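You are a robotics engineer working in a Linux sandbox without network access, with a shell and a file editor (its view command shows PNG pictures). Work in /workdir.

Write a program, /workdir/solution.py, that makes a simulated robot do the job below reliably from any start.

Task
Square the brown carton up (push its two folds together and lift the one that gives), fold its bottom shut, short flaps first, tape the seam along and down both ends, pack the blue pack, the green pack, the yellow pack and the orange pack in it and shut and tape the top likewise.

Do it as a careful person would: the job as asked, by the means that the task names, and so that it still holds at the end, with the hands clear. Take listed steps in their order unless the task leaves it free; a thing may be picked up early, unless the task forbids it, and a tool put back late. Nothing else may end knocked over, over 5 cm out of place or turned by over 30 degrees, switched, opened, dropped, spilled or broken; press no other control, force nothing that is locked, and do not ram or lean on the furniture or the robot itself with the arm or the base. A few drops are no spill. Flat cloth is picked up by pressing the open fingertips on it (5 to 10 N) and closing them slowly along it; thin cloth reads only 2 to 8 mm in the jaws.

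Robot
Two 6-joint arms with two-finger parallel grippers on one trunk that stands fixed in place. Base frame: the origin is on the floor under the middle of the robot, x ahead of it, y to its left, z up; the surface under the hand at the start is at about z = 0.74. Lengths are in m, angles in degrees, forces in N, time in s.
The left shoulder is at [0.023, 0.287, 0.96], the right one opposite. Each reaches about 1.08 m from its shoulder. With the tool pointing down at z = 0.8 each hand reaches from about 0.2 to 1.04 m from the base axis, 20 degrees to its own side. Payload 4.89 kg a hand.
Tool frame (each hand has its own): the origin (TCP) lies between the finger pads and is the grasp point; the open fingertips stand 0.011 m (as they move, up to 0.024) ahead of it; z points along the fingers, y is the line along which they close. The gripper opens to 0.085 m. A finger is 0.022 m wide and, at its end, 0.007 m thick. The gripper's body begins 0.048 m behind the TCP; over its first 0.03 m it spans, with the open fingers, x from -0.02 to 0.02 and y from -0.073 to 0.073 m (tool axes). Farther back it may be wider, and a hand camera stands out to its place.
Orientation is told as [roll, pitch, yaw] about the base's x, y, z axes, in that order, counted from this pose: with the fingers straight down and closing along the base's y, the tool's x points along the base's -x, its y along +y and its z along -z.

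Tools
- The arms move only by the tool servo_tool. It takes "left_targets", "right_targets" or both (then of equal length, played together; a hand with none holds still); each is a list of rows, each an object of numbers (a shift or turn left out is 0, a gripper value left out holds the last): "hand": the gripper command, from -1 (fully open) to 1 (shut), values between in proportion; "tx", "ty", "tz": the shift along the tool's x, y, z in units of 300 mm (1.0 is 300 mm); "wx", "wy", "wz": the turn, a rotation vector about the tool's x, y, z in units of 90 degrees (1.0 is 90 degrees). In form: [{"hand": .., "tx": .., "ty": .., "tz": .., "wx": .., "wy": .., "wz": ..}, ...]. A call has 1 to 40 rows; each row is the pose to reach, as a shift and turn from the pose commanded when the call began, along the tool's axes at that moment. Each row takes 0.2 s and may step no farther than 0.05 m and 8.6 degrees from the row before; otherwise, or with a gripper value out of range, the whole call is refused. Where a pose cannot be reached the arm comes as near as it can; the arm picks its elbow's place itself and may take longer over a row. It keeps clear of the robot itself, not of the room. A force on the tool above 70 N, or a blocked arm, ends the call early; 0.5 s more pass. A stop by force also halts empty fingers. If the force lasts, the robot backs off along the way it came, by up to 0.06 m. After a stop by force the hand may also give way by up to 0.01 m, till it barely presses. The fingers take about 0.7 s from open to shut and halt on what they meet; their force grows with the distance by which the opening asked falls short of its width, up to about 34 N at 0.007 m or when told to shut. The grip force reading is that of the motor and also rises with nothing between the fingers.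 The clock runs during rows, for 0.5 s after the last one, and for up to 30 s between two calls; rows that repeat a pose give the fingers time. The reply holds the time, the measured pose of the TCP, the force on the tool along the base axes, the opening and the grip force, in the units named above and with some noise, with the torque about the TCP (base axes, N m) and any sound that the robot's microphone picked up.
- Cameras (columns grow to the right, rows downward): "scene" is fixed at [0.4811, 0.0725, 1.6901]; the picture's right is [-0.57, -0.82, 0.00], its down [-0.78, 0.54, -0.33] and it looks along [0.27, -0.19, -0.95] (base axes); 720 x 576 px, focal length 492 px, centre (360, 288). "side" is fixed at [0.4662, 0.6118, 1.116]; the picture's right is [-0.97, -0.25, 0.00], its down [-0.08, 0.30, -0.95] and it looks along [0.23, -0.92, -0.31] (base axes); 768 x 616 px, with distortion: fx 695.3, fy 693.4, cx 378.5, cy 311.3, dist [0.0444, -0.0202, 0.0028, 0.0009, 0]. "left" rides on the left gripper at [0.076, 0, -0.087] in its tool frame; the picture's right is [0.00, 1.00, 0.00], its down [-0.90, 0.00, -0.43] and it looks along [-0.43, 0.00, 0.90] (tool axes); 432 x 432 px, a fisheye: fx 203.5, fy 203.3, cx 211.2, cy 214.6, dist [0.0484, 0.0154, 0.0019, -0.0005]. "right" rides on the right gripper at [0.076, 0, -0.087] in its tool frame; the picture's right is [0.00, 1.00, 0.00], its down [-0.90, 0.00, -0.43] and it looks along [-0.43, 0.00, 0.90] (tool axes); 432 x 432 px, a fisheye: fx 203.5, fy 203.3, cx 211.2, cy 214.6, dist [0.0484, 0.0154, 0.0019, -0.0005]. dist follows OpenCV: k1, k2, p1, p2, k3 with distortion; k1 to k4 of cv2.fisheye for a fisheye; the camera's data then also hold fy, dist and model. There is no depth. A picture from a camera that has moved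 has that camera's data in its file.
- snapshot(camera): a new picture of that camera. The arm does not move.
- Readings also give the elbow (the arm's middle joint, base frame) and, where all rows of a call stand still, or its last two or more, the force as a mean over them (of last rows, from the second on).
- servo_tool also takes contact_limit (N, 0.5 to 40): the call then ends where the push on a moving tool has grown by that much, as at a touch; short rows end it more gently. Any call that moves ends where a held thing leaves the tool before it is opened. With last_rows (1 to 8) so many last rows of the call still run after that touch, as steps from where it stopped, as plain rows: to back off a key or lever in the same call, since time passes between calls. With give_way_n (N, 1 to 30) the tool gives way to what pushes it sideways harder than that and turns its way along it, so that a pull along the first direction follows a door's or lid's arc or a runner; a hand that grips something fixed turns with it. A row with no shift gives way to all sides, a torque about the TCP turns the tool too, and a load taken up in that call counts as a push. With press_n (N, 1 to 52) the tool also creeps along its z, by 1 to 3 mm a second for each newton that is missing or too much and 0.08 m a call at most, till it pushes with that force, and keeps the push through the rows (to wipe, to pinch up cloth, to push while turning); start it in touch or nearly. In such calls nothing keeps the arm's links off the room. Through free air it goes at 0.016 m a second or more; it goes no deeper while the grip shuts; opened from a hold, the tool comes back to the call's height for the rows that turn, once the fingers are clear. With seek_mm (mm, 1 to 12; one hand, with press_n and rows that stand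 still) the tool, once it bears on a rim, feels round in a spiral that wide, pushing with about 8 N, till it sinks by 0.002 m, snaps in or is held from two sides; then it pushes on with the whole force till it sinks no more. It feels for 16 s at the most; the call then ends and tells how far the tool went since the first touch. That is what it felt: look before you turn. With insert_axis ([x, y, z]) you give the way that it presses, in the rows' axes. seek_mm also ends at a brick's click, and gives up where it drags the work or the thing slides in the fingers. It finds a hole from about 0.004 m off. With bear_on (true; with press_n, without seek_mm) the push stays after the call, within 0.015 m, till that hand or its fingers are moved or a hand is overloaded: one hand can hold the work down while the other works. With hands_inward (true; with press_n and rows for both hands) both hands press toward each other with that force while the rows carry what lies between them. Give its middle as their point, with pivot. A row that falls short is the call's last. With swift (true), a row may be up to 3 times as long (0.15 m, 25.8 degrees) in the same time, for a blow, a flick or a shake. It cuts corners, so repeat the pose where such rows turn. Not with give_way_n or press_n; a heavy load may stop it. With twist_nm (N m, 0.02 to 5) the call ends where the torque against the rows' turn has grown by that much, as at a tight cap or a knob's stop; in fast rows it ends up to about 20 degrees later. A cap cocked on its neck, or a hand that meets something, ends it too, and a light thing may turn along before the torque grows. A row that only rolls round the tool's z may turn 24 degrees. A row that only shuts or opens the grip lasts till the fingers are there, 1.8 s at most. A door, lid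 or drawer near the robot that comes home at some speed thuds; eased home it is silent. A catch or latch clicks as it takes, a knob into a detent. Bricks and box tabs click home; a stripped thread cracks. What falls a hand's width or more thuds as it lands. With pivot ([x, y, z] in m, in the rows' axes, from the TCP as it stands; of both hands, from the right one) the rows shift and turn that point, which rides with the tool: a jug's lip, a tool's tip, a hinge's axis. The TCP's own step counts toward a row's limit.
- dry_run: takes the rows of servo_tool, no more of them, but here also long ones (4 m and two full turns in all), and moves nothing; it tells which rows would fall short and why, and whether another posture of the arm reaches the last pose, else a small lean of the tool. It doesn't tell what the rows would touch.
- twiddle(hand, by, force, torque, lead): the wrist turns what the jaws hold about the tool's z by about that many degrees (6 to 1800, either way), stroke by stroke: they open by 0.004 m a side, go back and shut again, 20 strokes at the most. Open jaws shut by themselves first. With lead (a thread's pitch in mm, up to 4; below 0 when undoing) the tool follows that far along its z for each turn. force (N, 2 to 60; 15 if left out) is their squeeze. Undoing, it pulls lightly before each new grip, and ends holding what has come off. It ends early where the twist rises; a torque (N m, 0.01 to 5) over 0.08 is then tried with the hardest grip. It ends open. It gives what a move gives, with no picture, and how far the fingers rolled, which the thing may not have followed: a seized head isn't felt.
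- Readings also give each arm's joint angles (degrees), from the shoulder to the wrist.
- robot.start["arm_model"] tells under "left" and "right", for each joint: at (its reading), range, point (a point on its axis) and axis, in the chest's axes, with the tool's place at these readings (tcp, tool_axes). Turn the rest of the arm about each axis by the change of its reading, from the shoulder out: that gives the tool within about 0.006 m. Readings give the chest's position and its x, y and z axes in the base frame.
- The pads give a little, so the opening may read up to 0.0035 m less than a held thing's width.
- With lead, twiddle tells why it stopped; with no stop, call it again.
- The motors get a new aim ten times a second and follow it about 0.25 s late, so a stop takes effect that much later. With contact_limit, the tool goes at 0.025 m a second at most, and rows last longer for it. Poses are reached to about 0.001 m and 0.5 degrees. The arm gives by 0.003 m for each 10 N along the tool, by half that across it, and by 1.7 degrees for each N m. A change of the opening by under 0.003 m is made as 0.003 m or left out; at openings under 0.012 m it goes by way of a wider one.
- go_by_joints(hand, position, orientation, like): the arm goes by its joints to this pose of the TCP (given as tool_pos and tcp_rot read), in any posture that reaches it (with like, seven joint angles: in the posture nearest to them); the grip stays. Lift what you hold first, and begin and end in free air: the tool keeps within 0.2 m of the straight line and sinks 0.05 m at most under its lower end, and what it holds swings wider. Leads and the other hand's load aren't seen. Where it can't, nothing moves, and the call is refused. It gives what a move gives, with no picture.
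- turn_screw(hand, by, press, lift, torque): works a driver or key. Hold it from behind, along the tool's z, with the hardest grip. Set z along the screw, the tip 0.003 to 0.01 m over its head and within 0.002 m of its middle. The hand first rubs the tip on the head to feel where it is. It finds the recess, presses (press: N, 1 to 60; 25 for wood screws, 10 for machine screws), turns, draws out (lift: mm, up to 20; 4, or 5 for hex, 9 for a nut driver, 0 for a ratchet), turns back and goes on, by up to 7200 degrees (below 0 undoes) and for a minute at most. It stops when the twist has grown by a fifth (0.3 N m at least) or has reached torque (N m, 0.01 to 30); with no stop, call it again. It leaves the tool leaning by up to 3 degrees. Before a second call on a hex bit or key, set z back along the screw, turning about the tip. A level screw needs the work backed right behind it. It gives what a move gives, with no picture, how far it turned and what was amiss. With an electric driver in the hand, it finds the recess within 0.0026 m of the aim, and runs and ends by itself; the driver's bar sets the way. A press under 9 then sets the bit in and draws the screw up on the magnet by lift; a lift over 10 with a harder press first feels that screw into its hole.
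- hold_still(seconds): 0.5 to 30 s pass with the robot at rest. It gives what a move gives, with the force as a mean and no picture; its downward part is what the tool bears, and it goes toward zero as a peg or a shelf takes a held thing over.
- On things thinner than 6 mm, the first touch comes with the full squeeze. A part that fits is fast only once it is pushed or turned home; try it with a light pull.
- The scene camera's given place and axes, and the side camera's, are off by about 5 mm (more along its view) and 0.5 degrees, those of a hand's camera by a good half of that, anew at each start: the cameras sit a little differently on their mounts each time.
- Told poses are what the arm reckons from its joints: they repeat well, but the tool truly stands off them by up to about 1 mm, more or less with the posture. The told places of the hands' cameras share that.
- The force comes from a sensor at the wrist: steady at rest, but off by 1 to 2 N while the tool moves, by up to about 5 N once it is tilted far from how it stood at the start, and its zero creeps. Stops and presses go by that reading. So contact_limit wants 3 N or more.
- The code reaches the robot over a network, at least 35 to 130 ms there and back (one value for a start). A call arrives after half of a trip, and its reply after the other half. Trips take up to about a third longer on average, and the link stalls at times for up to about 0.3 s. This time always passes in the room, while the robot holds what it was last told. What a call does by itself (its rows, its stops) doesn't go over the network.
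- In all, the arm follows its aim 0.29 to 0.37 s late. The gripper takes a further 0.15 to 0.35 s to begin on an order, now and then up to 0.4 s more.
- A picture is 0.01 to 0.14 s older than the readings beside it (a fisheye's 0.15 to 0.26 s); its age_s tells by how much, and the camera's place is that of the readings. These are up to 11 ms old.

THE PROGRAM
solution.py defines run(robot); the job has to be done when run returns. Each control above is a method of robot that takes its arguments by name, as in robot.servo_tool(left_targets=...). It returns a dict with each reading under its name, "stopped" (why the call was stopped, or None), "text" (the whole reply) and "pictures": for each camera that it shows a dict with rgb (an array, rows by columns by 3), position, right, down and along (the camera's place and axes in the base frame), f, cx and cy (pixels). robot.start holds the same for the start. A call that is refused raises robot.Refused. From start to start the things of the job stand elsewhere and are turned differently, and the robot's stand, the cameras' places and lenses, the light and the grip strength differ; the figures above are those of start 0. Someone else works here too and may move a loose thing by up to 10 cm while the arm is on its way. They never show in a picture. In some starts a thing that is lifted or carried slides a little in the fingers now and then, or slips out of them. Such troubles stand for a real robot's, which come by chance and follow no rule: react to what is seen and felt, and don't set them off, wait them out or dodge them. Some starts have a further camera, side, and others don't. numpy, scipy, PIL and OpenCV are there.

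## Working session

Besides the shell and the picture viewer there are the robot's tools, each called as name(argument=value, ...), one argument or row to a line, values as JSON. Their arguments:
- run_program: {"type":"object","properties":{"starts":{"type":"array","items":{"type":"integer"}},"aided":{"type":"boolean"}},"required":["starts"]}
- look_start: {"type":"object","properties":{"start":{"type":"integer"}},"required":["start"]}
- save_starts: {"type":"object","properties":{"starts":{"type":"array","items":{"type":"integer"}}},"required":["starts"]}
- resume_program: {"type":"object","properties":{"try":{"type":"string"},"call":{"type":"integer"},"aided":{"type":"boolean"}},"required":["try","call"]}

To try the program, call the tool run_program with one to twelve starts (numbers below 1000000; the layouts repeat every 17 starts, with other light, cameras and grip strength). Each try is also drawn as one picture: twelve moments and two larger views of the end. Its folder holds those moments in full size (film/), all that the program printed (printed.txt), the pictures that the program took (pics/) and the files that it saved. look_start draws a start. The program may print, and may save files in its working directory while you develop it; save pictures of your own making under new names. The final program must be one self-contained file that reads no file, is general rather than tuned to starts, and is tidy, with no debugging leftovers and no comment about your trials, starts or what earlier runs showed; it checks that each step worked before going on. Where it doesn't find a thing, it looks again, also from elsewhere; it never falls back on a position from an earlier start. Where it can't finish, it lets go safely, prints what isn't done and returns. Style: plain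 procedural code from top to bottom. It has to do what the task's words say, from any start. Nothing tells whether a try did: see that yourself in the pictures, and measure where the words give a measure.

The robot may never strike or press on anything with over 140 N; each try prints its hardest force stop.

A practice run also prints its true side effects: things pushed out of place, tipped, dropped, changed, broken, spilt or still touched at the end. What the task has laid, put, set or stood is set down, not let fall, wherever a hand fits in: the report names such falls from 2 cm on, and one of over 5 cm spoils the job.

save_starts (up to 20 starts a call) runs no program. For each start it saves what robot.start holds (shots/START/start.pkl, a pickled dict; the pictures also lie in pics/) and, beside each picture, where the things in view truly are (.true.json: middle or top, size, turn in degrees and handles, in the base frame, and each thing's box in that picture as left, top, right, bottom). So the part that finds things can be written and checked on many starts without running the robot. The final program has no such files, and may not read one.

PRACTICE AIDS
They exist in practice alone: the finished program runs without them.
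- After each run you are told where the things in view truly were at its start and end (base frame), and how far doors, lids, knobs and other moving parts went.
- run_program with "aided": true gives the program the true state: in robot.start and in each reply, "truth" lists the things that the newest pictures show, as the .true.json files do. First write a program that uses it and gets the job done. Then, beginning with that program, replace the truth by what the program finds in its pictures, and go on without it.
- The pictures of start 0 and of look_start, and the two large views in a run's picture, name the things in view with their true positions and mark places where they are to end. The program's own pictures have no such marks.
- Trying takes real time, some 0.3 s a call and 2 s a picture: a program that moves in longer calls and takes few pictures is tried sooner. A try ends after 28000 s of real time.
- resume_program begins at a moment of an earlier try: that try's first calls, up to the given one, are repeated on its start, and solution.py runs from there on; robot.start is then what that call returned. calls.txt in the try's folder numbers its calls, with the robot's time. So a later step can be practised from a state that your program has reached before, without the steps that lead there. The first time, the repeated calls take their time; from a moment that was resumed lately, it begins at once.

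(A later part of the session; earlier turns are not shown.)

View /workdir/dev/v.png

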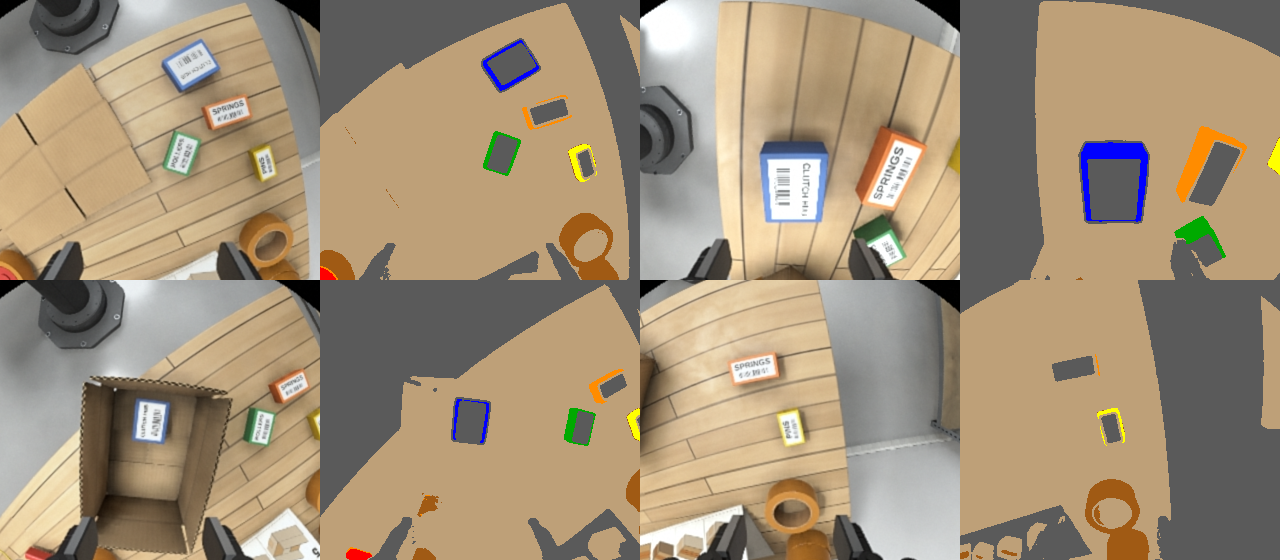

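```bash
cd /workdir; wc -l src/*; cat src/1_base.py
```

```text
  351 src/1_base.py
  153 src/2_look.py
  223 src/3_see.py
  304 src/4_carton.py
  108 src/5_tape.py
  161 src/6_packs.py
   60 src/7_run.py
 1360 total
"""Erects a carton, tapes its bottom, packs it and tapes its top, with two arms.

Lengths are in metres, angles in degrees, forces in newtons. A pose is a 4 x 4 matrix in the base frame.
"""
import cv2
import numpy as np
from scipy import ndimage, optimize
from scipy.spatial.transform import Rotation

UP = np.array([0.0, 0.0, 1.0])
BENCH = 0.74
HANDS = ("left", "right")

# The carton. Its frame has the origin in the middle of the walls, x along the seam and z up.
BOARD = 0.0035
HALF_LENGTH, HALF_WIDTH, HALF_HEIGHT = 0.1068, 0.0768, 0.048  # to the middle of the board
SHORT_HINGE = 0.0435
FLAP = 0.076
FLAT_LENGTH, FLAT_THICKNESS = 0.36, 0.012
SLOT = -0.03  # where the upper flaps of the flat carton meet
TUBE_SLANT = 0.014  # how far the top of the opened carton springs back from over its middle
CENTRE_HEIGHT = {"flat": 0.0, "tube": 0.0785, "standing": 0.124, "bottom up": 0.124,
                 "on its side": 0.0785, "upright": 0.0515, "closed": 0.0515}
SEAM = np.array([[-0.1, 0, HALF_HEIGHT + BOARD / 2], [0.1, 0, HALF_HEIGHT + BOARD / 2]])
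OPEN_CARTON = np.array([0.112, 0.082, 0.125])  # half sizes, with the flaps standing
WORK_HEADING = -45.0  # with the seam on this diagonal, the two arms keep clear of each other

# Length, width and height of the packs.
PACKS = {"blue": (0.072, 0.056, 0.034), "green": (0.066, 0.045, 0.030),
         "yellow": (0.060, 0.036, 0.026), "orange": (0.075, 0.040, 0.028)}

# The tape gun. Its frame has x from the handle to the roller, y toward the roll and z up as it lies.
GUN_HEIGHT = 0.029
HUB, HUB_RADIUS, ROLL_RADIUS = np.array([0.035, 0.010, 0.0]), 0.036, 0.0525
ROLLER, ROLLER_RADIUS = np.array([0.142, -0.051, 0.0]), 0.0115
HANDLE_END, HANDLE_SIZE, HANDLE_ROUNDING = np.array([-0.1535, -0.016, 0.0]), np.array([0.1275, 0.0207, 0.032]), 0.0055
GUN_GRIP, GUN_LEAN = np.array([-0.062, -0.016, 0.0]), 45.0  # at this lean the handle's end rests on the gripper

# The hands.
OPEN, SHUT = 0.085, 0.0
FINGER_WIDTH, FINGER_THICKNESS = 0.022, 0.007
HAND_CAMERA, CAMERA_TILT = np.array([0.076, 0.0, -0.087]), 25.4
JOINTS = [0, 1, 3, 4, 5, 6]
PARKED = {"left": [0.40, 0.45, 1.10], "right": [0.40, -0.50, 1.10]}

# Balls (x, y, z, radius in the tool frame) that cover the camera, the knuckles, the plug and the wrist.
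HAND_BALLS = np.array([[0.074, 0, -0.09, 0.025], [0, 0.048, -0.055, 0.022], [0, -0.048, -0.055, 0.022],
                       [-0.04, 0, -0.11, 0.022], [0, 0, -0.17, 0.045]])

# Tints: log(red / green) and log(green / blue), less those of the carton's board.
TINTS = [("grey", -0.22, -0.33), ("wood", -0.02, -0.03), ("tape", 0.2, 0.4), ("red", 0.66, -0.23),
         ("arm", -0.59, -0.48), ("blue", -0.42, -0.65), ("green", -0.62, 0.05), ("orange", 0.4, 0.24),
         ("yellow", -0.06, 0.52)]

# The middles of the twelve edges of a block that spans from -1 to 1.
BLOCK_EDGES = np.array([np.roll([0, a, b], axis) for axis in range(3) for a in (-1, 1) for b in (-1, 1)])

link = {"robot": None, "reply": None, "aim": {}, "idle": {}, "heard": "", "board": {}}
world = {"edge": 0.0, "carton": None, "state": "flat", "short flaps in": False,
         "gun": None, "gun home": None, "handle as taken": None, "packs": {}, "packed": {}, "held": None}


class Trouble(Exception):
    """A step has not worked."""


# ---------------------------------------------------------------- geometry

def unit(v):
    v = np.asarray(v, float)
    return v / np.linalg.norm(v)


def toward(heading):
    return np.array([np.cos(np.radians(heading)), np.sin(np.radians(heading)), 0.0])


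def blend(first, second, angle):
    """The direction that leans from first toward second by the angle."""
    return first * np.cos(np.radians(angle)) + second * np.sin(np.radians(angle))


def turn(axis, angle):
    return Rotation.from_rotvec(unit(axis) * np.radians(angle)).as_matrix()


def pose(position, rotation):
    result = np.eye(4)
    result[:3, :3], result[:3, 3] = rotation, position
    return result


def level_pose(x, y, heading, height=0.0):
    return pose([x, y, BENCH + height], turn(UP, heading))


def heading_of(frame):
    return np.degrees(np.arctan2(frame[1, 0], frame[0, 0]))


def place(frame, points):
    """Points of the frame, in the base frame."""
    return np.asarray(points, float) @ frame[:3, :3].T + frame[:3, 3]


def shifted(frame, by):
    return pose(frame[:3, 3] + by, frame[:3, :3])


def gap_between(first, second):
    """Distance and angle from one pose to another."""
    angle = Rotation.from_matrix(first[:3, :3].T @ second[:3, :3]).magnitude()
    return np.linalg.norm(first[:3, 3] - second[:3, 3]), np.degrees(angle)


def between(first, second, share):
    swing = Rotation.from_matrix(first[:3, :3].T @ second[:3, :3]).as_rotvec()
    return pose(first[:3, 3] * (1 - share) + second[:3, 3] * share,
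                first[:3, :3] @ Rotation.from_rotvec(swing * share).as_matrix())


def clearance(block, half_sizes, balls):
    """The smallest gap between a block and some balls (x, y, z, radius)."""
    balls = np.reshape(balls, (-1, 4))
    beyond = abs(place(np.linalg.inv(block), balls[:, :3])) - half_sizes
    return (np.linalg.norm(np.maximum(beyond, 0), axis=1) - balls[:, 3]).min(initial=1.0)


def tool_axes(fingers, camera_side):
    z = unit(fingers)
    x = unit(camera_side - z * np.dot(camera_side, z))
    return np.column_stack([x, np.cross(z, x), z])


def tool_with(tool_point, at, axes):
    """The tool pose with these axes that has one of its own points at a given place."""
    return pose(at - axes @ np.asarray(tool_point, float), axes)


def fingertips(opening):
    """How far the fingertips stand ahead of the TCP."""
    return np.sqrt(0.055 ** 2 - (opening / 2 - 0.007) ** 2) - 0.031


def touching(point, normal, axes, opening, finger=0):
    """The tool pose that has one fingertip (finger = +1 or -1 along y) or both (0) on a plane."""
    half = FINGER_THICKNESS / 2 if finger else opening / 2 + FINGER_THICKNESS
    clear = FINGER_WIDTH / 2 * abs(normal @ axes[:, 0]) + half * abs(normal @ axes[:, 1])
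    tip = [0, finger * (opening + FINGER_THICKNESS) / 2, fingertips(opening)]
    return tool_with(tip, point + normal * clear, axes)


# ---------------------------------------------------------------- arms

def reading(hand, name):
    return np.asarray(link["reply"][f"{hand}_{name}"], float)


def tool_pose(hand):
    rotation = Rotation.from_euler("xyz", reading(hand, "tcp_rot"), degrees=True).as_matrix()
    return pose(reading(hand, "tool_pos"), rotation @ np.diag([-1.0, 1.0, -1.0]))


def arm_chain(hand, angles):
    """The tool pose at these joint angles, with each joint's axis and a point on it."""
    start = link["robot"].start
    model = start["arm_model"][hand]
    frame = pose(start["chest position"], np.transpose(start["chest axes"]))
    axes, points = [], []
    for joint, angle in zip(JOINTS, angles):
        axis, point = unit(model["axis"][joint]), np.array(model["point"][joint])
        axes.append(frame[:3, :3] @ axis)
        points.append(place(frame, point))
        rotation = turn(axis, angle - model["at"][joint])
        frame = frame @ pose(point - rotation @ point, rotation)
    tool = pose(model["tcp"], tool_axes(model["tool_axes"][2], model["tool_axes"][0]))
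    return frame @ tool, np.array(axes), np.array(points)


def shoulder(hand):
    start = link["robot"].start
    return np.add(start["chest position"], start["arm_model"][hand]["point"][0])


def posture(hand, target):
    """Joint angles for a tool pose, elbow up, or None if the arm would be near a limit or the bench."""
    offset = target[:3, 3] - shoulder(hand)
    angles = np.array([-np.degrees(np.arctan2(offset[1], offset[0])), 25.0, 85.0, 110.0, 90.0, 0.0])
    for _ in range(40):
        tool, axes, points = arm_chain(hand, angles)
        z = tool[:3, 2]
        error = np.r_[target[:3, 3] - tool[:3, 3], 0.3 * np.cross(z, target[:3, 2])]
        if np.linalg.norm(error) < 3e-4:
            break
        slope = np.hstack([np.cross(axes, tool[:3, 3] - points), 0.3 * (axes - np.outer(axes @ z, z))])[:5]
        step = np.degrees(np.linalg.solve(slope @ slope.T + 1e-5 * np.eye(5), slope @ error))
        angles[:5] += step * min(1.0, 15 / abs(step).max())
        angles[2] = max(angles[2], 5.0)
    else:
        return None
    angles[5] = np.degrees(np.arctan2(np.cross(tool[:3, 0], target[:3, 0]) @ axes[5], tool[:3, 0] @ target[:3, 0]))
    wrists = [[*point, 0.06] for point in points[3:5]]
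    if clearance(level_pose(world["edge"] + 1, 0, 0, -1), np.array([1, 9, 1]), wrists) < 0:
        return None
    low, high = np.array(link["robot"].start["arm_model"][hand]["range"])[JOINTS].T
    return angles if np.all((angles > low + [4, 4, 14, 4, 4, 4]) & (angles < high - 4)) else None


def reaches(hand, *targets):
    """Whether the arm can go through these poses, one after the other."""
    before = None
    for target in targets:
        angles = posture(hand, target)
        if angles is None or (before is not None and abs(angles - before).max() > 120):
            return False
        before = angles
    return True


def least_lean(hand, path_for, leans):
    """The first of the leans with which the arm reaches a whole path."""
    return next((lean for lean in leans if reaches(hand, *path_for(lean))), leans[-1])


def servo(**arguments):
    try:
        link["reply"] = link["robot"].servo_tool(**arguments)
    except link["robot"].Refused as refusal:
        raise Trouble(f"a move was refused: {refusal}") from refusal
    link["heard"] += " ".join(line for line in link["reply"]["text"].splitlines() if line.startswith("heard"))
    return link["reply"]


def servo_row(start, target):
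    step = np.linalg.inv(start) @ target
    values = np.r_[step[:3, 3] / 0.3, Rotation.from_matrix(step[:3, :3]).as_rotvec() / (np.pi / 2)]
    return dict(zip(("tx", "ty", "tz", "wx", "wy", "wz"), values.tolist()))


def subdivide(paths, step, swing):
    """Splits the legs of the hands' paths into rows of at most this length and angle."""
    rows = {hand: [] for hand in paths}
    here = {hand: link["aim"][hand] for hand in paths}
    for leg in range(max(len(path) for path in paths.values())):
        there = {hand: path[min(leg, len(path) - 1)] for hand, path in paths.items()}
        longest = np.max([gap_between(here[hand], there[hand]) for hand in paths], axis=0)
        count = max(1, int(np.ceil(max(longest[0] / step, longest[1] / swing) - 1e-6)))
        for hand in paths:
            rows[hand] += [between(here[hand], there[hand], (k + 1) / count) for k in range(count)]
        here = there
    return rows


def move(step=0.04, swing=7.5, touch=None, **paths):
    """Moves each named hand through a pose or a list of poses. With touch (N), tells whether one ended the move."""
    paths = {hand: path if isinstance(path, list) else [path] for hand, path in paths.items()}
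    options = {"contact_limit": touch} if touch else {}
    for _ in range(12):
        rows = subdivide(paths, step, swing)
        targets = {f"{hand}_targets": [servo_row(link["aim"][hand], row) for row in rows[hand][:40]] for hand in rows}
        reply = servo(**targets, **options)
        why = reply["stopped"] or ("a pose is out of reach" if "out of reach" in reply["text"] else "")
        for hand in rows:
            link["aim"][hand] = tool_pose(hand) if why else rows[hand][:40][-1]
        done = 40
        if "as much as was asked" in why:
            return True
        if "left the tool" in why:
            misses = np.sum([[gap_between(row, link["aim"][hand]) @ np.array([1, 0.003]) for row in rows[hand][:40]]
                             for hand in rows], axis=0)
            done = int(np.argmin(misses))
        elif why:
            raise Trouble(why)
        paths = {hand: rows[hand][done:] for hand in rows if rows[hand][done:]}
        if not paths:
            return False
    raise Trouble("a move is stopped again and again")


def grip(**openings):
    servo(**{f"{hand}_targets": [{"hand": float(np.clip(1 - 2 * opening / OPEN, -1, 1))}] * 2
                          for hand, opening in openings.items()})


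def raised(hand, target, height):
    """The pose lifted to this height, and drawn toward the shoulder as far as the arm needs."""
    target = shifted(target, UP * max(0.0, height - target[2, 3]))
    inward = unit((shoulder(hand) - target[:3, 3]) * [1, 1, 0])
    for distance in np.arange(0, 0.3, 0.015):
        if reaches(hand, shifted(target, inward * distance)):
            return shifted(target, inward * distance)
    return target


def travel(**targets):
    """Moves through free air by the joints, so that the wrist rolls the way round that its range allows."""
    starts, ends = {}, {}
    for hand, target in targets.items():
        link["aim"][hand] = tool_pose(hand)
        starts[hand], ends[hand] = reading(hand, "joint angles")[JOINTS], posture(hand, target)
        if ends[hand] is None:
            raise Trouble("a pose is out of reach")
    legs = 1 + int(max(abs(ends[hand] - starts[hand]).max() for hand in targets) / 7)
    move(step=0.048, swing=8.4, **{
        hand: [arm_chain(hand, starts[hand] + (ends[hand] - starts[hand]) * k / legs)[0] for k in range(1, legs)]
        + [target] for hand, target in targets.items()})


def come_down(height, **targets):
    """Travels at this height to above the targets, and goes down to them."""
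    travel(**{hand: raised(hand, target, height) for hand, target in targets.items()})
    move(step=0.03, **targets)


def rise(height, *hands):
    move(step=0.03, **{hand: [shifted(link["aim"][hand], UP * 0.01), raised(hand, link["aim"][hand], height)]
                       for hand in hands})


def park(*hands):
    targets = {hand: pose(PARKED[hand], tool_axes(-UP, toward(180))) for hand in hands}
    targets = {hand: target for hand, target in targets.items() if gap_between(tool_pose(hand), target)[0] > 0.01}
    if targets:
        travel(**targets)


def tare(*hands):
    for hand in hands:
        link["idle"][hand] = reading(hand, "wrist_force")


def push_on(hand, direction):
    """How hard the hand is pushed in this direction, since it was tared."""
    return (reading(hand, "wrist_force") - link["idle"][hand]) @ direction


def bear(hand, force, normal=UP, give=0.0004, deepest=0.016):
    """Steps against a surface until the hand presses on it with this force; returns how far it went."""
    depth = 0.0
    for _ in range(10):
        missing = force - push_on(hand, normal)
        if abs(missing) < 0.12 * force or (missing > 0 and depth >= deepest):
            break
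        step = np.clip(missing * give, -0.004, 0.004)
        depth += step
        move(**{hand: shifted(link["aim"][hand], -normal * step)})
    if push_on(hand, normal) < force / 2:
        raise Trouble(f"the {hand} hand finds nothing to press on")
    return depth
```

```bash
cd /workdir; cat src/2_look.py src/3_see.py
```

```text
# ---------------------------------------------------------------- cameras

def sample(picture, image, points):
    """The values of an image of this picture's size where the points appear; NaN outside it."""
    axes = np.transpose([picture["right"], picture["down"], picture["along"]])
    x, y, z = ((np.reshape(points, (-1, 3)) - picture["position"]) @ axes).T
    off = np.hypot(x, y) + 1e-9
    if picture.get("model") == "fisheye":
        angle = np.arctan2(off, z)
        scale = angle * np.polyval([*picture["dist"][::-1], 1], angle ** 2) / off
    else:
        scale = 1 / np.maximum(z, 1e-3)
    pixels = [picture["cy"] + picture.get("fy", picture["f"]) * y * scale, picture["cx"] + picture["f"] * x * scale]
    return ndimage.map_coordinates(image, pixels, order=1, cval=np.nan).reshape(np.shape(points)[:-1])


def rays(picture, pixels):
    """The directions in which the camera sees these pixels (column, row)."""
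    lens = np.array([[picture["f"], 0, picture["cx"]], [0, picture.get("fy", picture["f"]), picture["cy"]], [0, 0, 1]])
    pixels = np.reshape(pixels, (-1, 1, 2)).astype(float)
    if picture.get("model") == "fisheye":
        flat = cv2.fisheye.undistortPoints(pixels, lens, np.array(picture["dist"], float))
    else:
        flat = cv2.undistortPoints(pixels, lens, None)
    return flat[:, 0] @ np.array([picture["right"], picture["down"]]) + picture["along"]


def at_height(picture, pixels, height):
    """The points at this height over the bench that appear at these pixels."""
    directions, eye = rays(picture, pixels), np.asarray(picture["position"])
    return eye + directions * (BENCH + height - eye[2]) / np.minimum(directions[:, 2:], -1e-3)


def grid(*ranges):
    return np.stack(np.meshgrid(*ranges, indexing="ij"), axis=-1)


def with_tints(picture, camera):
    """Adds each pixel's light, warmth and nearest known tint. A camera's first picture must show the bench."""
    logs = np.log(cv2.GaussianBlur(picture["rgb"].astype(np.float32), (0, 0), 0.6) + 4)
    tint, light = logs[..., :2] - logs[..., 1:], logs.max(axis=2)
    if camera not in link["board"]:
        points = grid(np.arange(0.62, 0.95, 0.01), np.arange(-0.52, 0.0, 0.01), [BENCH]).reshape(-1, 3)
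        seen = np.column_stack([sample(picture, cv2.blur(layer, (5, 5)), points) for layer in (*cv2.split(tint), light)])
        lit = seen[seen[:, 2] > np.nanpercentile(seen[:, 2], 80) - 0.5, :2]
        warmest = lit[np.argsort(lit.sum(axis=1))][int(0.7 * len(lit)):int(0.9 * len(lit))]
        link["board"][camera] = np.median(warmest, axis=0)
    tint -= link["board"][camera]
    nearest = np.argmin([np.linalg.norm(tint - np.float32(known), axis=2) for _, *known in TINTS], axis=0)
    dark = light < np.log(20)
    return {**picture, "light": light, "warmth": np.where(dark, -0.3, tint.sum(axis=2)), "tint": np.where(dark, 0, nearest)}


def coloured(picture, *names):
    return np.float32([name in names for name, *_ in TINTS])[picture["tint"]]


def snapshot(camera):
    return with_tints(link["robot"].snapshot(camera=camera)["pictures"][camera], camera)


def look_at(hand, point, distance, aside=0.0):
    """A picture of a point by the hand's camera, from as nearly above it as the arm reaches."""
    outward = turn(UP, aside) @ unit((point - shoulder(hand)) * [1, 1, 0])
    for lean in range(0, 70, 10):
        target = tool_with(HAND_CAMERA + distance * np.array([-0.1, 0, 1]), point,
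                           tool_axes(blend(-UP, outward, lean), -outward))
        if reaches(hand, target):
            break
    shift, angle = gap_between(link["aim"][hand], target)
    if shift > 0.03 or angle > 12:
        travel(**{hand: target})
    return snapshot(hand)


def search(what, hand, point, distance, find):
    """Looks at the point, then from elsewhere, till find gives a frame; then looks again from above that."""
    for offset in ((0, 0, 0), (0, 0.12, 0.05), None, (0, -0.12, 0.05), (-0.12, 0, 0.05), (0.06, 0, 0.08)):
        if offset is None:
            park(hand)
        frame = find(snapshot("scene") if offset is None else look_at(hand, point + offset, distance))
        if frame is not None and (offset != (0, 0, 0) or np.linalg.norm((frame[:3, 3] - point)[:2]) > 0.05):
            closer = find(look_at(hand, frame[:3, 3], distance))
            frame = frame if closer is None else closer
        if frame is not None:
            return frame
    raise Trouble(f"the {what} is not to be seen")


# ---------------------------------------------------------------- outlines

def outline_scores(picture, layers, block, places, width, rate):
    """For each place (x, y, heading) of a block, the mean rating of the layers' steps across its outline.

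    A block is a matrix whose columns lead from its middle to three of its faces, and the height of that middle.
    """
    eye = np.asarray(picture["position"])
    spans = Rotation.from_rotvec(np.radians(places[:, 2:]) * UP).as_matrix() @ block[0]
    centres = np.column_stack([places[:, :2], np.full(len(places), BENCH + block[1])])
    eye_in_block = np.linalg.solve(spans, (eye - centres)[..., None])[..., 0]
    which, edge = np.nonzero((eye_in_block[:, None] * BLOCK_EDGES > 1).sum(axis=2) == 1)
    outward, halves = (np.einsum("nij,nj->ni", spans[which], part[edge]) for part in (BLOCK_EDGES, BLOCK_EDGES == 0))
    sight = centres[which] + outward - eye
    normals = np.cross(halves, sight / np.linalg.norm(sight, axis=1, keepdims=True))
    lengths = np.linalg.norm(normals, axis=1) + 1e-9
    normals *= (np.sign((normals * outward).sum(axis=1)) * width / lengths)[:, None]
    points = (eye + sight)[:, None] + halves[:, None] * np.linspace(-0.9, 0.9, 9 if len(places) > 3000 else 36)[:, None]
    steps = np.array([sample(picture, layer, points - normals[:, None]) - sample(picture, layer, points + normals[:, None])
                      for layer in layers])
    ratings = rate(np.nan_to_num(steps))
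    return np.bincount(which, ratings * lengths, len(places)) / (np.bincount(which, lengths, len(places)) + 1e-9)


def mean_step(steps):
    return np.clip(steps, -1, 1).mean(axis=(0, 2))


def sharpness(steps):
    """Rates a step of either sign that runs along each third of an edge."""
    thirds = steps.reshape(*steps.shape[:2], 3, -1).mean(axis=3)
    return np.log1p(np.linalg.norm(thirds, axis=0) / 0.05).mean(axis=1)


def fit_block(picture, layers, block, guess, reach, swing, widths, rate=mean_step):
    """Searches round the guess, coarse to fine, for the level pose in which a block's outline fits; with its score."""
    steps = np.array([1, 1, np.degrees(1 / np.linalg.norm(block[0][:2].sum(axis=1)))]) * widths[0]
    counts = np.ceil(np.array([reach, reach, swing]) / steps)
    places = [*guess[:2, 3], heading_of(guess)] + grid(*[np.arange(-n, n + 1) for n in counts]).reshape(-1, 3) * steps
    pixel = np.linalg.norm([*guess[:2, 3], BENCH + block[1] + block[0][2, 2]] - np.asarray(picture["position"])) / picture["f"]
    for width in np.maximum(widths, 1.2 * pixel):
        blurred = [cv2.GaussianBlur(layer.astype(np.float32), (0, 0), 0.4 * width / pixel) for layer in layers]
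        scores = outline_scores(picture, blurred, block, places, width, rate)
        scores -= 0.04 * np.linalg.norm(places[:, :2] - guess[:2, 3], axis=1) / reach
        best = places[np.argsort(-scores)[:20]]
        steps /= 2
        places = (best[:, None] + grid(*[(-1, 0, 1)] * 3).reshape(-1, 3) * steps).reshape(-1, 3)
        places = np.unique(places.round(6), axis=0)
    return scores.max(), level_pose(*best[0], block[1])


def patches(mask, least):
    """The convex outlines (pixels) of the mask's patches with at least this many pixels."""
    mask = cv2.morphologyEx(mask.astype(np.uint8), cv2.MORPH_CLOSE, np.ones((3, 3), np.uint8))
    hulls = [cv2.convexHull(line) for line in cv2.findContours(mask, cv2.RETR_EXTERNAL, cv2.CHAIN_APPROX_NONE)[0]]
    return [hull for hull in hulls if cv2.contourArea(hull) >= least]


def centre_and_area(picture, hull, height):
    moments = cv2.moments(at_height(picture, hull, height)[:, None, :2].astype(np.float32) * 1000)
    area = max(moments["m00"], 1e-9)
    return np.array([moments["m10"] / area / 1000, moments["m01"] / area / 1000, BENCH + height]), area / 1e6


# ---------------------------------------------------------------- finding the carton

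def find_edge(picture):
    """The x of the bench's front edge, where the wood begins; or None."""
    xs = np.arange(0.35, 0.85, 0.002)
    warmth = sample(picture, picture["warmth"], grid(xs, np.arange(-0.8, 0.1, 0.01), [BENCH]))
    rises = ((warmth[6:] > -0.28) & (warmth[:-6] <= -0.28)).mean(axis=(1, 2))
    return xs[3:-3][rises > 0.8 * rises.max()].max() - 0.004 if rises.max() > 0.2 else None


def carton_block(state):
    """The block that the carton fills in this state; of an open carton, only the rim."""
    length, width, tall = HALF_LENGTH, HALF_WIDTH + BOARD / 2, HALF_HEIGHT + FLAP
    if state in ("standing", "upright"):
        return np.diag([length - 0.001, width, 0.0001]), CENTRE_HEIGHT[state] + tall
    half = {"flat": (FLAT_LENGTH / 2 - 0.001, tall, FLAT_THICKNESS / 2), "tube": (length, tall, width),
            "bottom up": (length, width, tall - FLAP / 2), "on its side": (length, tall - FLAP / 2, width),
            "closed": (length, width, HALF_HEIGHT + BOARD)}[state]
    spans = np.diag(half)
    spans[0, 2] = TUBE_SLANT * (state == "tube")
    return spans, half[2]


def find_carton(picture, state, guess, reach, swing):
    """The score and the frame of the carton: its board is a little warmer than the wood, and its inside is dark."""
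    block, middle = carton_block(state), pose([0, -FLAP / 2 * (state == "on its side"), 0], np.eye(3))
    if state in ("standing", "upright"):
        layer = -picture["light"] / 0.4
    else:
        layer = np.clip((picture["warmth"] + 0.09) / 0.07, 0, 1)
    score, rough = fit_block(picture, [layer], block, guess @ middle, reach, swing, [0.014, 0.012, 0.012, 0.012])
    frame = fit_block(picture, [3 * picture["warmth"], picture["light"]], block, rough, 0.006, 1.5,
                      [0.003] * 3, sharpness)[1]
    frame[2, 3] = BENCH + CENTRE_HEIGHT[state]
    return score, frame @ np.linalg.inv(middle)


def slots_shown(picture, flat):
    """How much shows of the two dark slots between the flat carton's upper flaps."""
    vs = np.linspace(HALF_HEIGHT + 0.01, HALF_HEIGHT + FLAP - 0.01, 10)
    points = grid(SLOT + np.linspace(-0.016, 0.016, 33), np.r_[-vs, vs], [FLAT_THICKNESS])
    light = sample(picture, picture["light"], place(flat, points))
    return np.mean(np.median(light, axis=0) - light[6:-6].min(axis=0) > 0.2)


def tape_shown(picture, box, start, end):
    """How much of the line between two points of the carton is taped."""
    points = np.linspace(start, end, 20)[:, None] + np.outer([-0.05, 0.05, -0.01, 0.01], [0, 1, 0])
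    warmth = sample(picture, picture["warmth"], place(box, points))
    return np.mean(warmth[:, 2:].min(axis=1) - warmth[:, :2].max(axis=1) > 0.2)


def see_carton(*states, reach=0.11, swing=30):
    """The carton's frame. Notes in which of the states it is; the first is the one expected."""
    def find(picture):
        fits = []
        for state in states:
            score, frame = find_carton(picture, state, world["carton"], reach, swing)
            if score < 0.35 or (state == "flat" and slots_shown(picture, frame) < 0.6):
                continue
            if state == "bottom up":
                score += 0.5 * tape_shown(picture, frame, *SEAM) - 0.25
            fits.append((score + 0.05 * (state == states[0]) + 0.2 * (state == "flat"), state, frame))
        if not fits:
            return None
        _, world["state"], world["carton"] = max(fits, key=lambda fit: fit[0])
        return world["carton"]

    middle = np.array([*world["carton"][:2, 3], BENCH + max(CENTRE_HEIGHT[state] for state in states)])
    return search("carton", "right", middle, 0.38, find)


def check_tape(box):
    """Looks from each end for the tape down that end and along the seam."""
    for hand, end in (("right", SEAM[1]), ("left", SEAM[0])):
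        picture = look_at(hand, place(box, [2.4 * end[0], 0, 0]), 0.3, aside=50)
        corner = np.array([np.sign(end[0]) * (HALF_LENGTH + BOARD / 2), 0, HALF_HEIGHT])
        shown = tape_shown(picture, box, end * [0, 0, 1], end), tape_shown(picture, box, corner - UP * 0.008, corner - UP * 0.03)
        park(hand)
        if min(shown) < 0.7:
            raise Trouble("the tape is not along the seam and down both ends")


# ---------------------------------------------------------------- finding the tape gun

def find_gun(picture):
    """The gun's frame from its red hub, ringed by tape, and its red handle; or None."""
    hulls = patches(coloured(picture, "red"), 60)
    arm = HANDLE_END + [HANDLE_SIZE[0] / 2, 0, 0] - HUB
    for hull in hulls:
        hub, area = centre_and_area(picture, hull, 2 * GUN_HEIGHT)
        ring = hub + np.array([toward(angle) for angle in range(0, 360, 10)]) * (HUB_RADIUS + ROLL_RADIUS) / 2
        taped = np.mean(sample(picture, coloured(picture, "tape", "orange"), ring) > 0.5)
        if not 0.7 < area / (np.pi * HUB_RADIUS ** 2) < 1.25 or taped < 0.6:
            continue
        for other in hulls:
            handle, area = centre_and_area(picture, other, GUN_HEIGHT + 0.005)
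            offset = (handle - hub)[:2]
            if abs(np.linalg.norm(offset) - np.linalg.norm(arm)) < 0.015 and 0.8 < area / HANDLE_SIZE[:2].prod() < 2.2:
                heading = np.degrees(np.arctan2(offset[1], offset[0]) - np.arctan2(arm[1], arm[0]))
                return level_pose(*hub[:2], heading, GUN_HEIGHT) @ pose(-HUB, np.eye(3))
    return None


def see_gun():
    world["gun"] = search("tape gun", "right", world["gun"][:3, 3], 0.3, find_gun)
    return world["gun"]


def gun_hold():
    """The pose of the tool in the gun's frame, as the handle is taken."""
    return tool_with([0, 0, 0.004], GUN_GRIP, tool_axes(blend(-UP, toward(0), GUN_LEAN), toward(180)))


def see_handle():
    """How the end of the held handle, close before the camera, is off its place: x, y, z (mm) and tilt."""
    picture, mount = snapshot("right"), gun_hold()[:3, :3]
    along = blend(mount[:, 2], -mount[:, 0], CAMERA_TILT)
    picture.update(right=mount[:, 1], down=np.cross(along, mount[:, 1]), along=along)
    hulls = patches(coloured(picture, "red"), 3000)
    if not hulls:
        raise Trouble("the tape gun's handle is not in the hand")
    outline = cv2.polylines(np.zeros(picture["light"].shape, np.uint8), [max(hulls, key=cv2.contourArea)], True, 1)
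    pixels = np.argwhere(outline[2:-2, 2:-2])[::5, ::-1] + 2
    sights = place(gun_hold(), HAND_CAMERA) + rays(picture, pixels)[:, None] * np.arange(0.01, 0.09, 0.0005)[:, None]

    def misses(off):
        handle = pose(HANDLE_END + off[:3] / 1000, turn([0, 1, 0], off[3]))
        beyond = abs(place(np.linalg.inv(handle), sights) - HANDLE_SIZE * [0.5, 0, 0]) - HANDLE_SIZE / 2 + HANDLE_ROUNDING
        gaps = np.linalg.norm(np.maximum(beyond, 0), axis=2) + np.minimum(beyond.max(axis=2), 0) - HANDLE_ROUNDING
        return gaps.min(axis=1) * 1000

    return optimize.least_squares(misses, np.zeros(4), loss="soft_l1", f_scale=0.2).x


def see_gun_hold():
    """The pose of the tool in the held gun's frame, after whatever the gun has slid or tilted in the fingers."""
    along, _, across, tilt = see_handle() - world["handle as taken"] * [0, 1, 1, 1]
    if abs(across) < 1.5 and abs(tilt) < 4:
        across, tilt = 0.0, 0.0
    moved = tool_with(HANDLE_END, HANDLE_END + np.array([along, 0, across]) / 1000, turn([0, 1, 0], tilt))
    return np.linalg.inv(moved) @ gun_hold()


# ---------------------------------------------------------------- finding the packs

def in_carton(point):
    return clearance(world["carton"], np.array([HALF_LENGTH, HALF_WIDTH, 1]), [*point, 0]) == 0


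def pile_at(point):
    """The height over the bench at which a pack comes to rest here."""
    if world["state"] != "upright" or not in_carton(point):
        return 0.0
    return max([2 * BOARD] + [frame[2, 3] + size[2] / 2 - BENCH for frame, size in world["packed"].values()
                              if clearance(frame, np.array([size[0] / 2, size[1] / 2, 1]), [*point, 0.025]) < 0])


def filled(picture, hull):
    return cv2.fillConvexPoly(np.zeros(picture["light"].shape, np.float32), hull, 1)


def find_pack(picture, name):
    """The score, the frame and the size of the pack as it lies: a patch of its colour, round a label if that is up."""
    length, width, height = PACKS[name]
    colour, grey = coloured(picture, name), coloured(picture, "grey")
    _, parts = cv2.connectedComponents(grey.astype(np.uint8), connectivity=4)
    rims = cv2.dilate(parts.astype(np.float32), np.ones((5, 5), np.uint8)).astype(int)[grey == 0]
    framed = np.bincount(rims, colour[grey == 0], parts.max() + 1) > 0.2 * np.bincount(rims, minlength=parts.max() + 1)
    label = framed[parts] * grey
    fits = [(0.0, None, None)]
    for hull in patches(colour + label, 60):
        floor = pile_at(centre_and_area(picture, hull, height)[0])
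        centre, area = centre_and_area(picture, hull, floor + height / 2)
        if not (0.4 < area / (length * width) < 3.5 and 0 < centre[0] - world["edge"] < 0.48 and abs(centre[1]) < 0.6):
            continue
        patch = filled(picture, hull)
        sizes = ([(length, width, height)] if label[patch > 0].mean() > 0.15 else
                 [(length, width, height), (length, height, width), (width, height, length)] if colour[patch > 0].mean() > 0.8 else [])
        for size in sizes:
            fits.append((*fit_block(picture, [patch], (np.diag(size) / 2, floor + size[2] / 2),
                                    level_pose(*centre[:2], 0), 0.012, 90, [0.006] + [0.005] * 4), size))
    return max(fits, key=lambda fit: fit[0])


def note_packs(picture, wanted):
    """Notes the packs that the picture shows well and that are not packed yet. Returns the wanted one's frame."""
    found = None
    for name in [name for name in PACKS if name not in world["packed"]]:
        score, frame, size = find_pack(picture, name)
        if score > (0.65 if name == wanted else 0.8):
            world["packs"][name] = frame, size
            found = frame if name == wanted else found
    return found


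def see_pack(name):
    """The frame and the size of a pack, on the bench or in the carton."""
    point = world["packs"][name][0][:3, 3] if name in world["packs"] else np.array([world["edge"] + 0.17, 0.06, BENCH])
    hand = "left" if point[1] > -0.15 else "right"
    search(f"{name} pack", hand, point, 0.36, lambda picture: note_packs(picture, name))
    park(hand)
    return world["packs"][name]


def survey():
    """Finds the bench's edge, the flat carton, the tape gun and the packs."""
    for y in (-0.33, -0.45, -0.2):
        edge = find_edge(look_at("right", np.array([0.74, y, BENCH]), 0.42))
        if edge is not None:
            break
    else:
        raise Trouble("the bench's edge is not to be seen")
    world.update(edge=edge, carton=level_pose(edge + 0.17, -0.27, -90))
    flat = see_carton("flat", reach=0.2, swing=60)
    world["gun"] = level_pose(edge + 0.2, flat[1, 3] - 0.3, 0, GUN_HEIGHT)
    see_gun()
    park("right")
    for name in PACKS:
        if name not in world["packs"]:
            see_pack(name)
```

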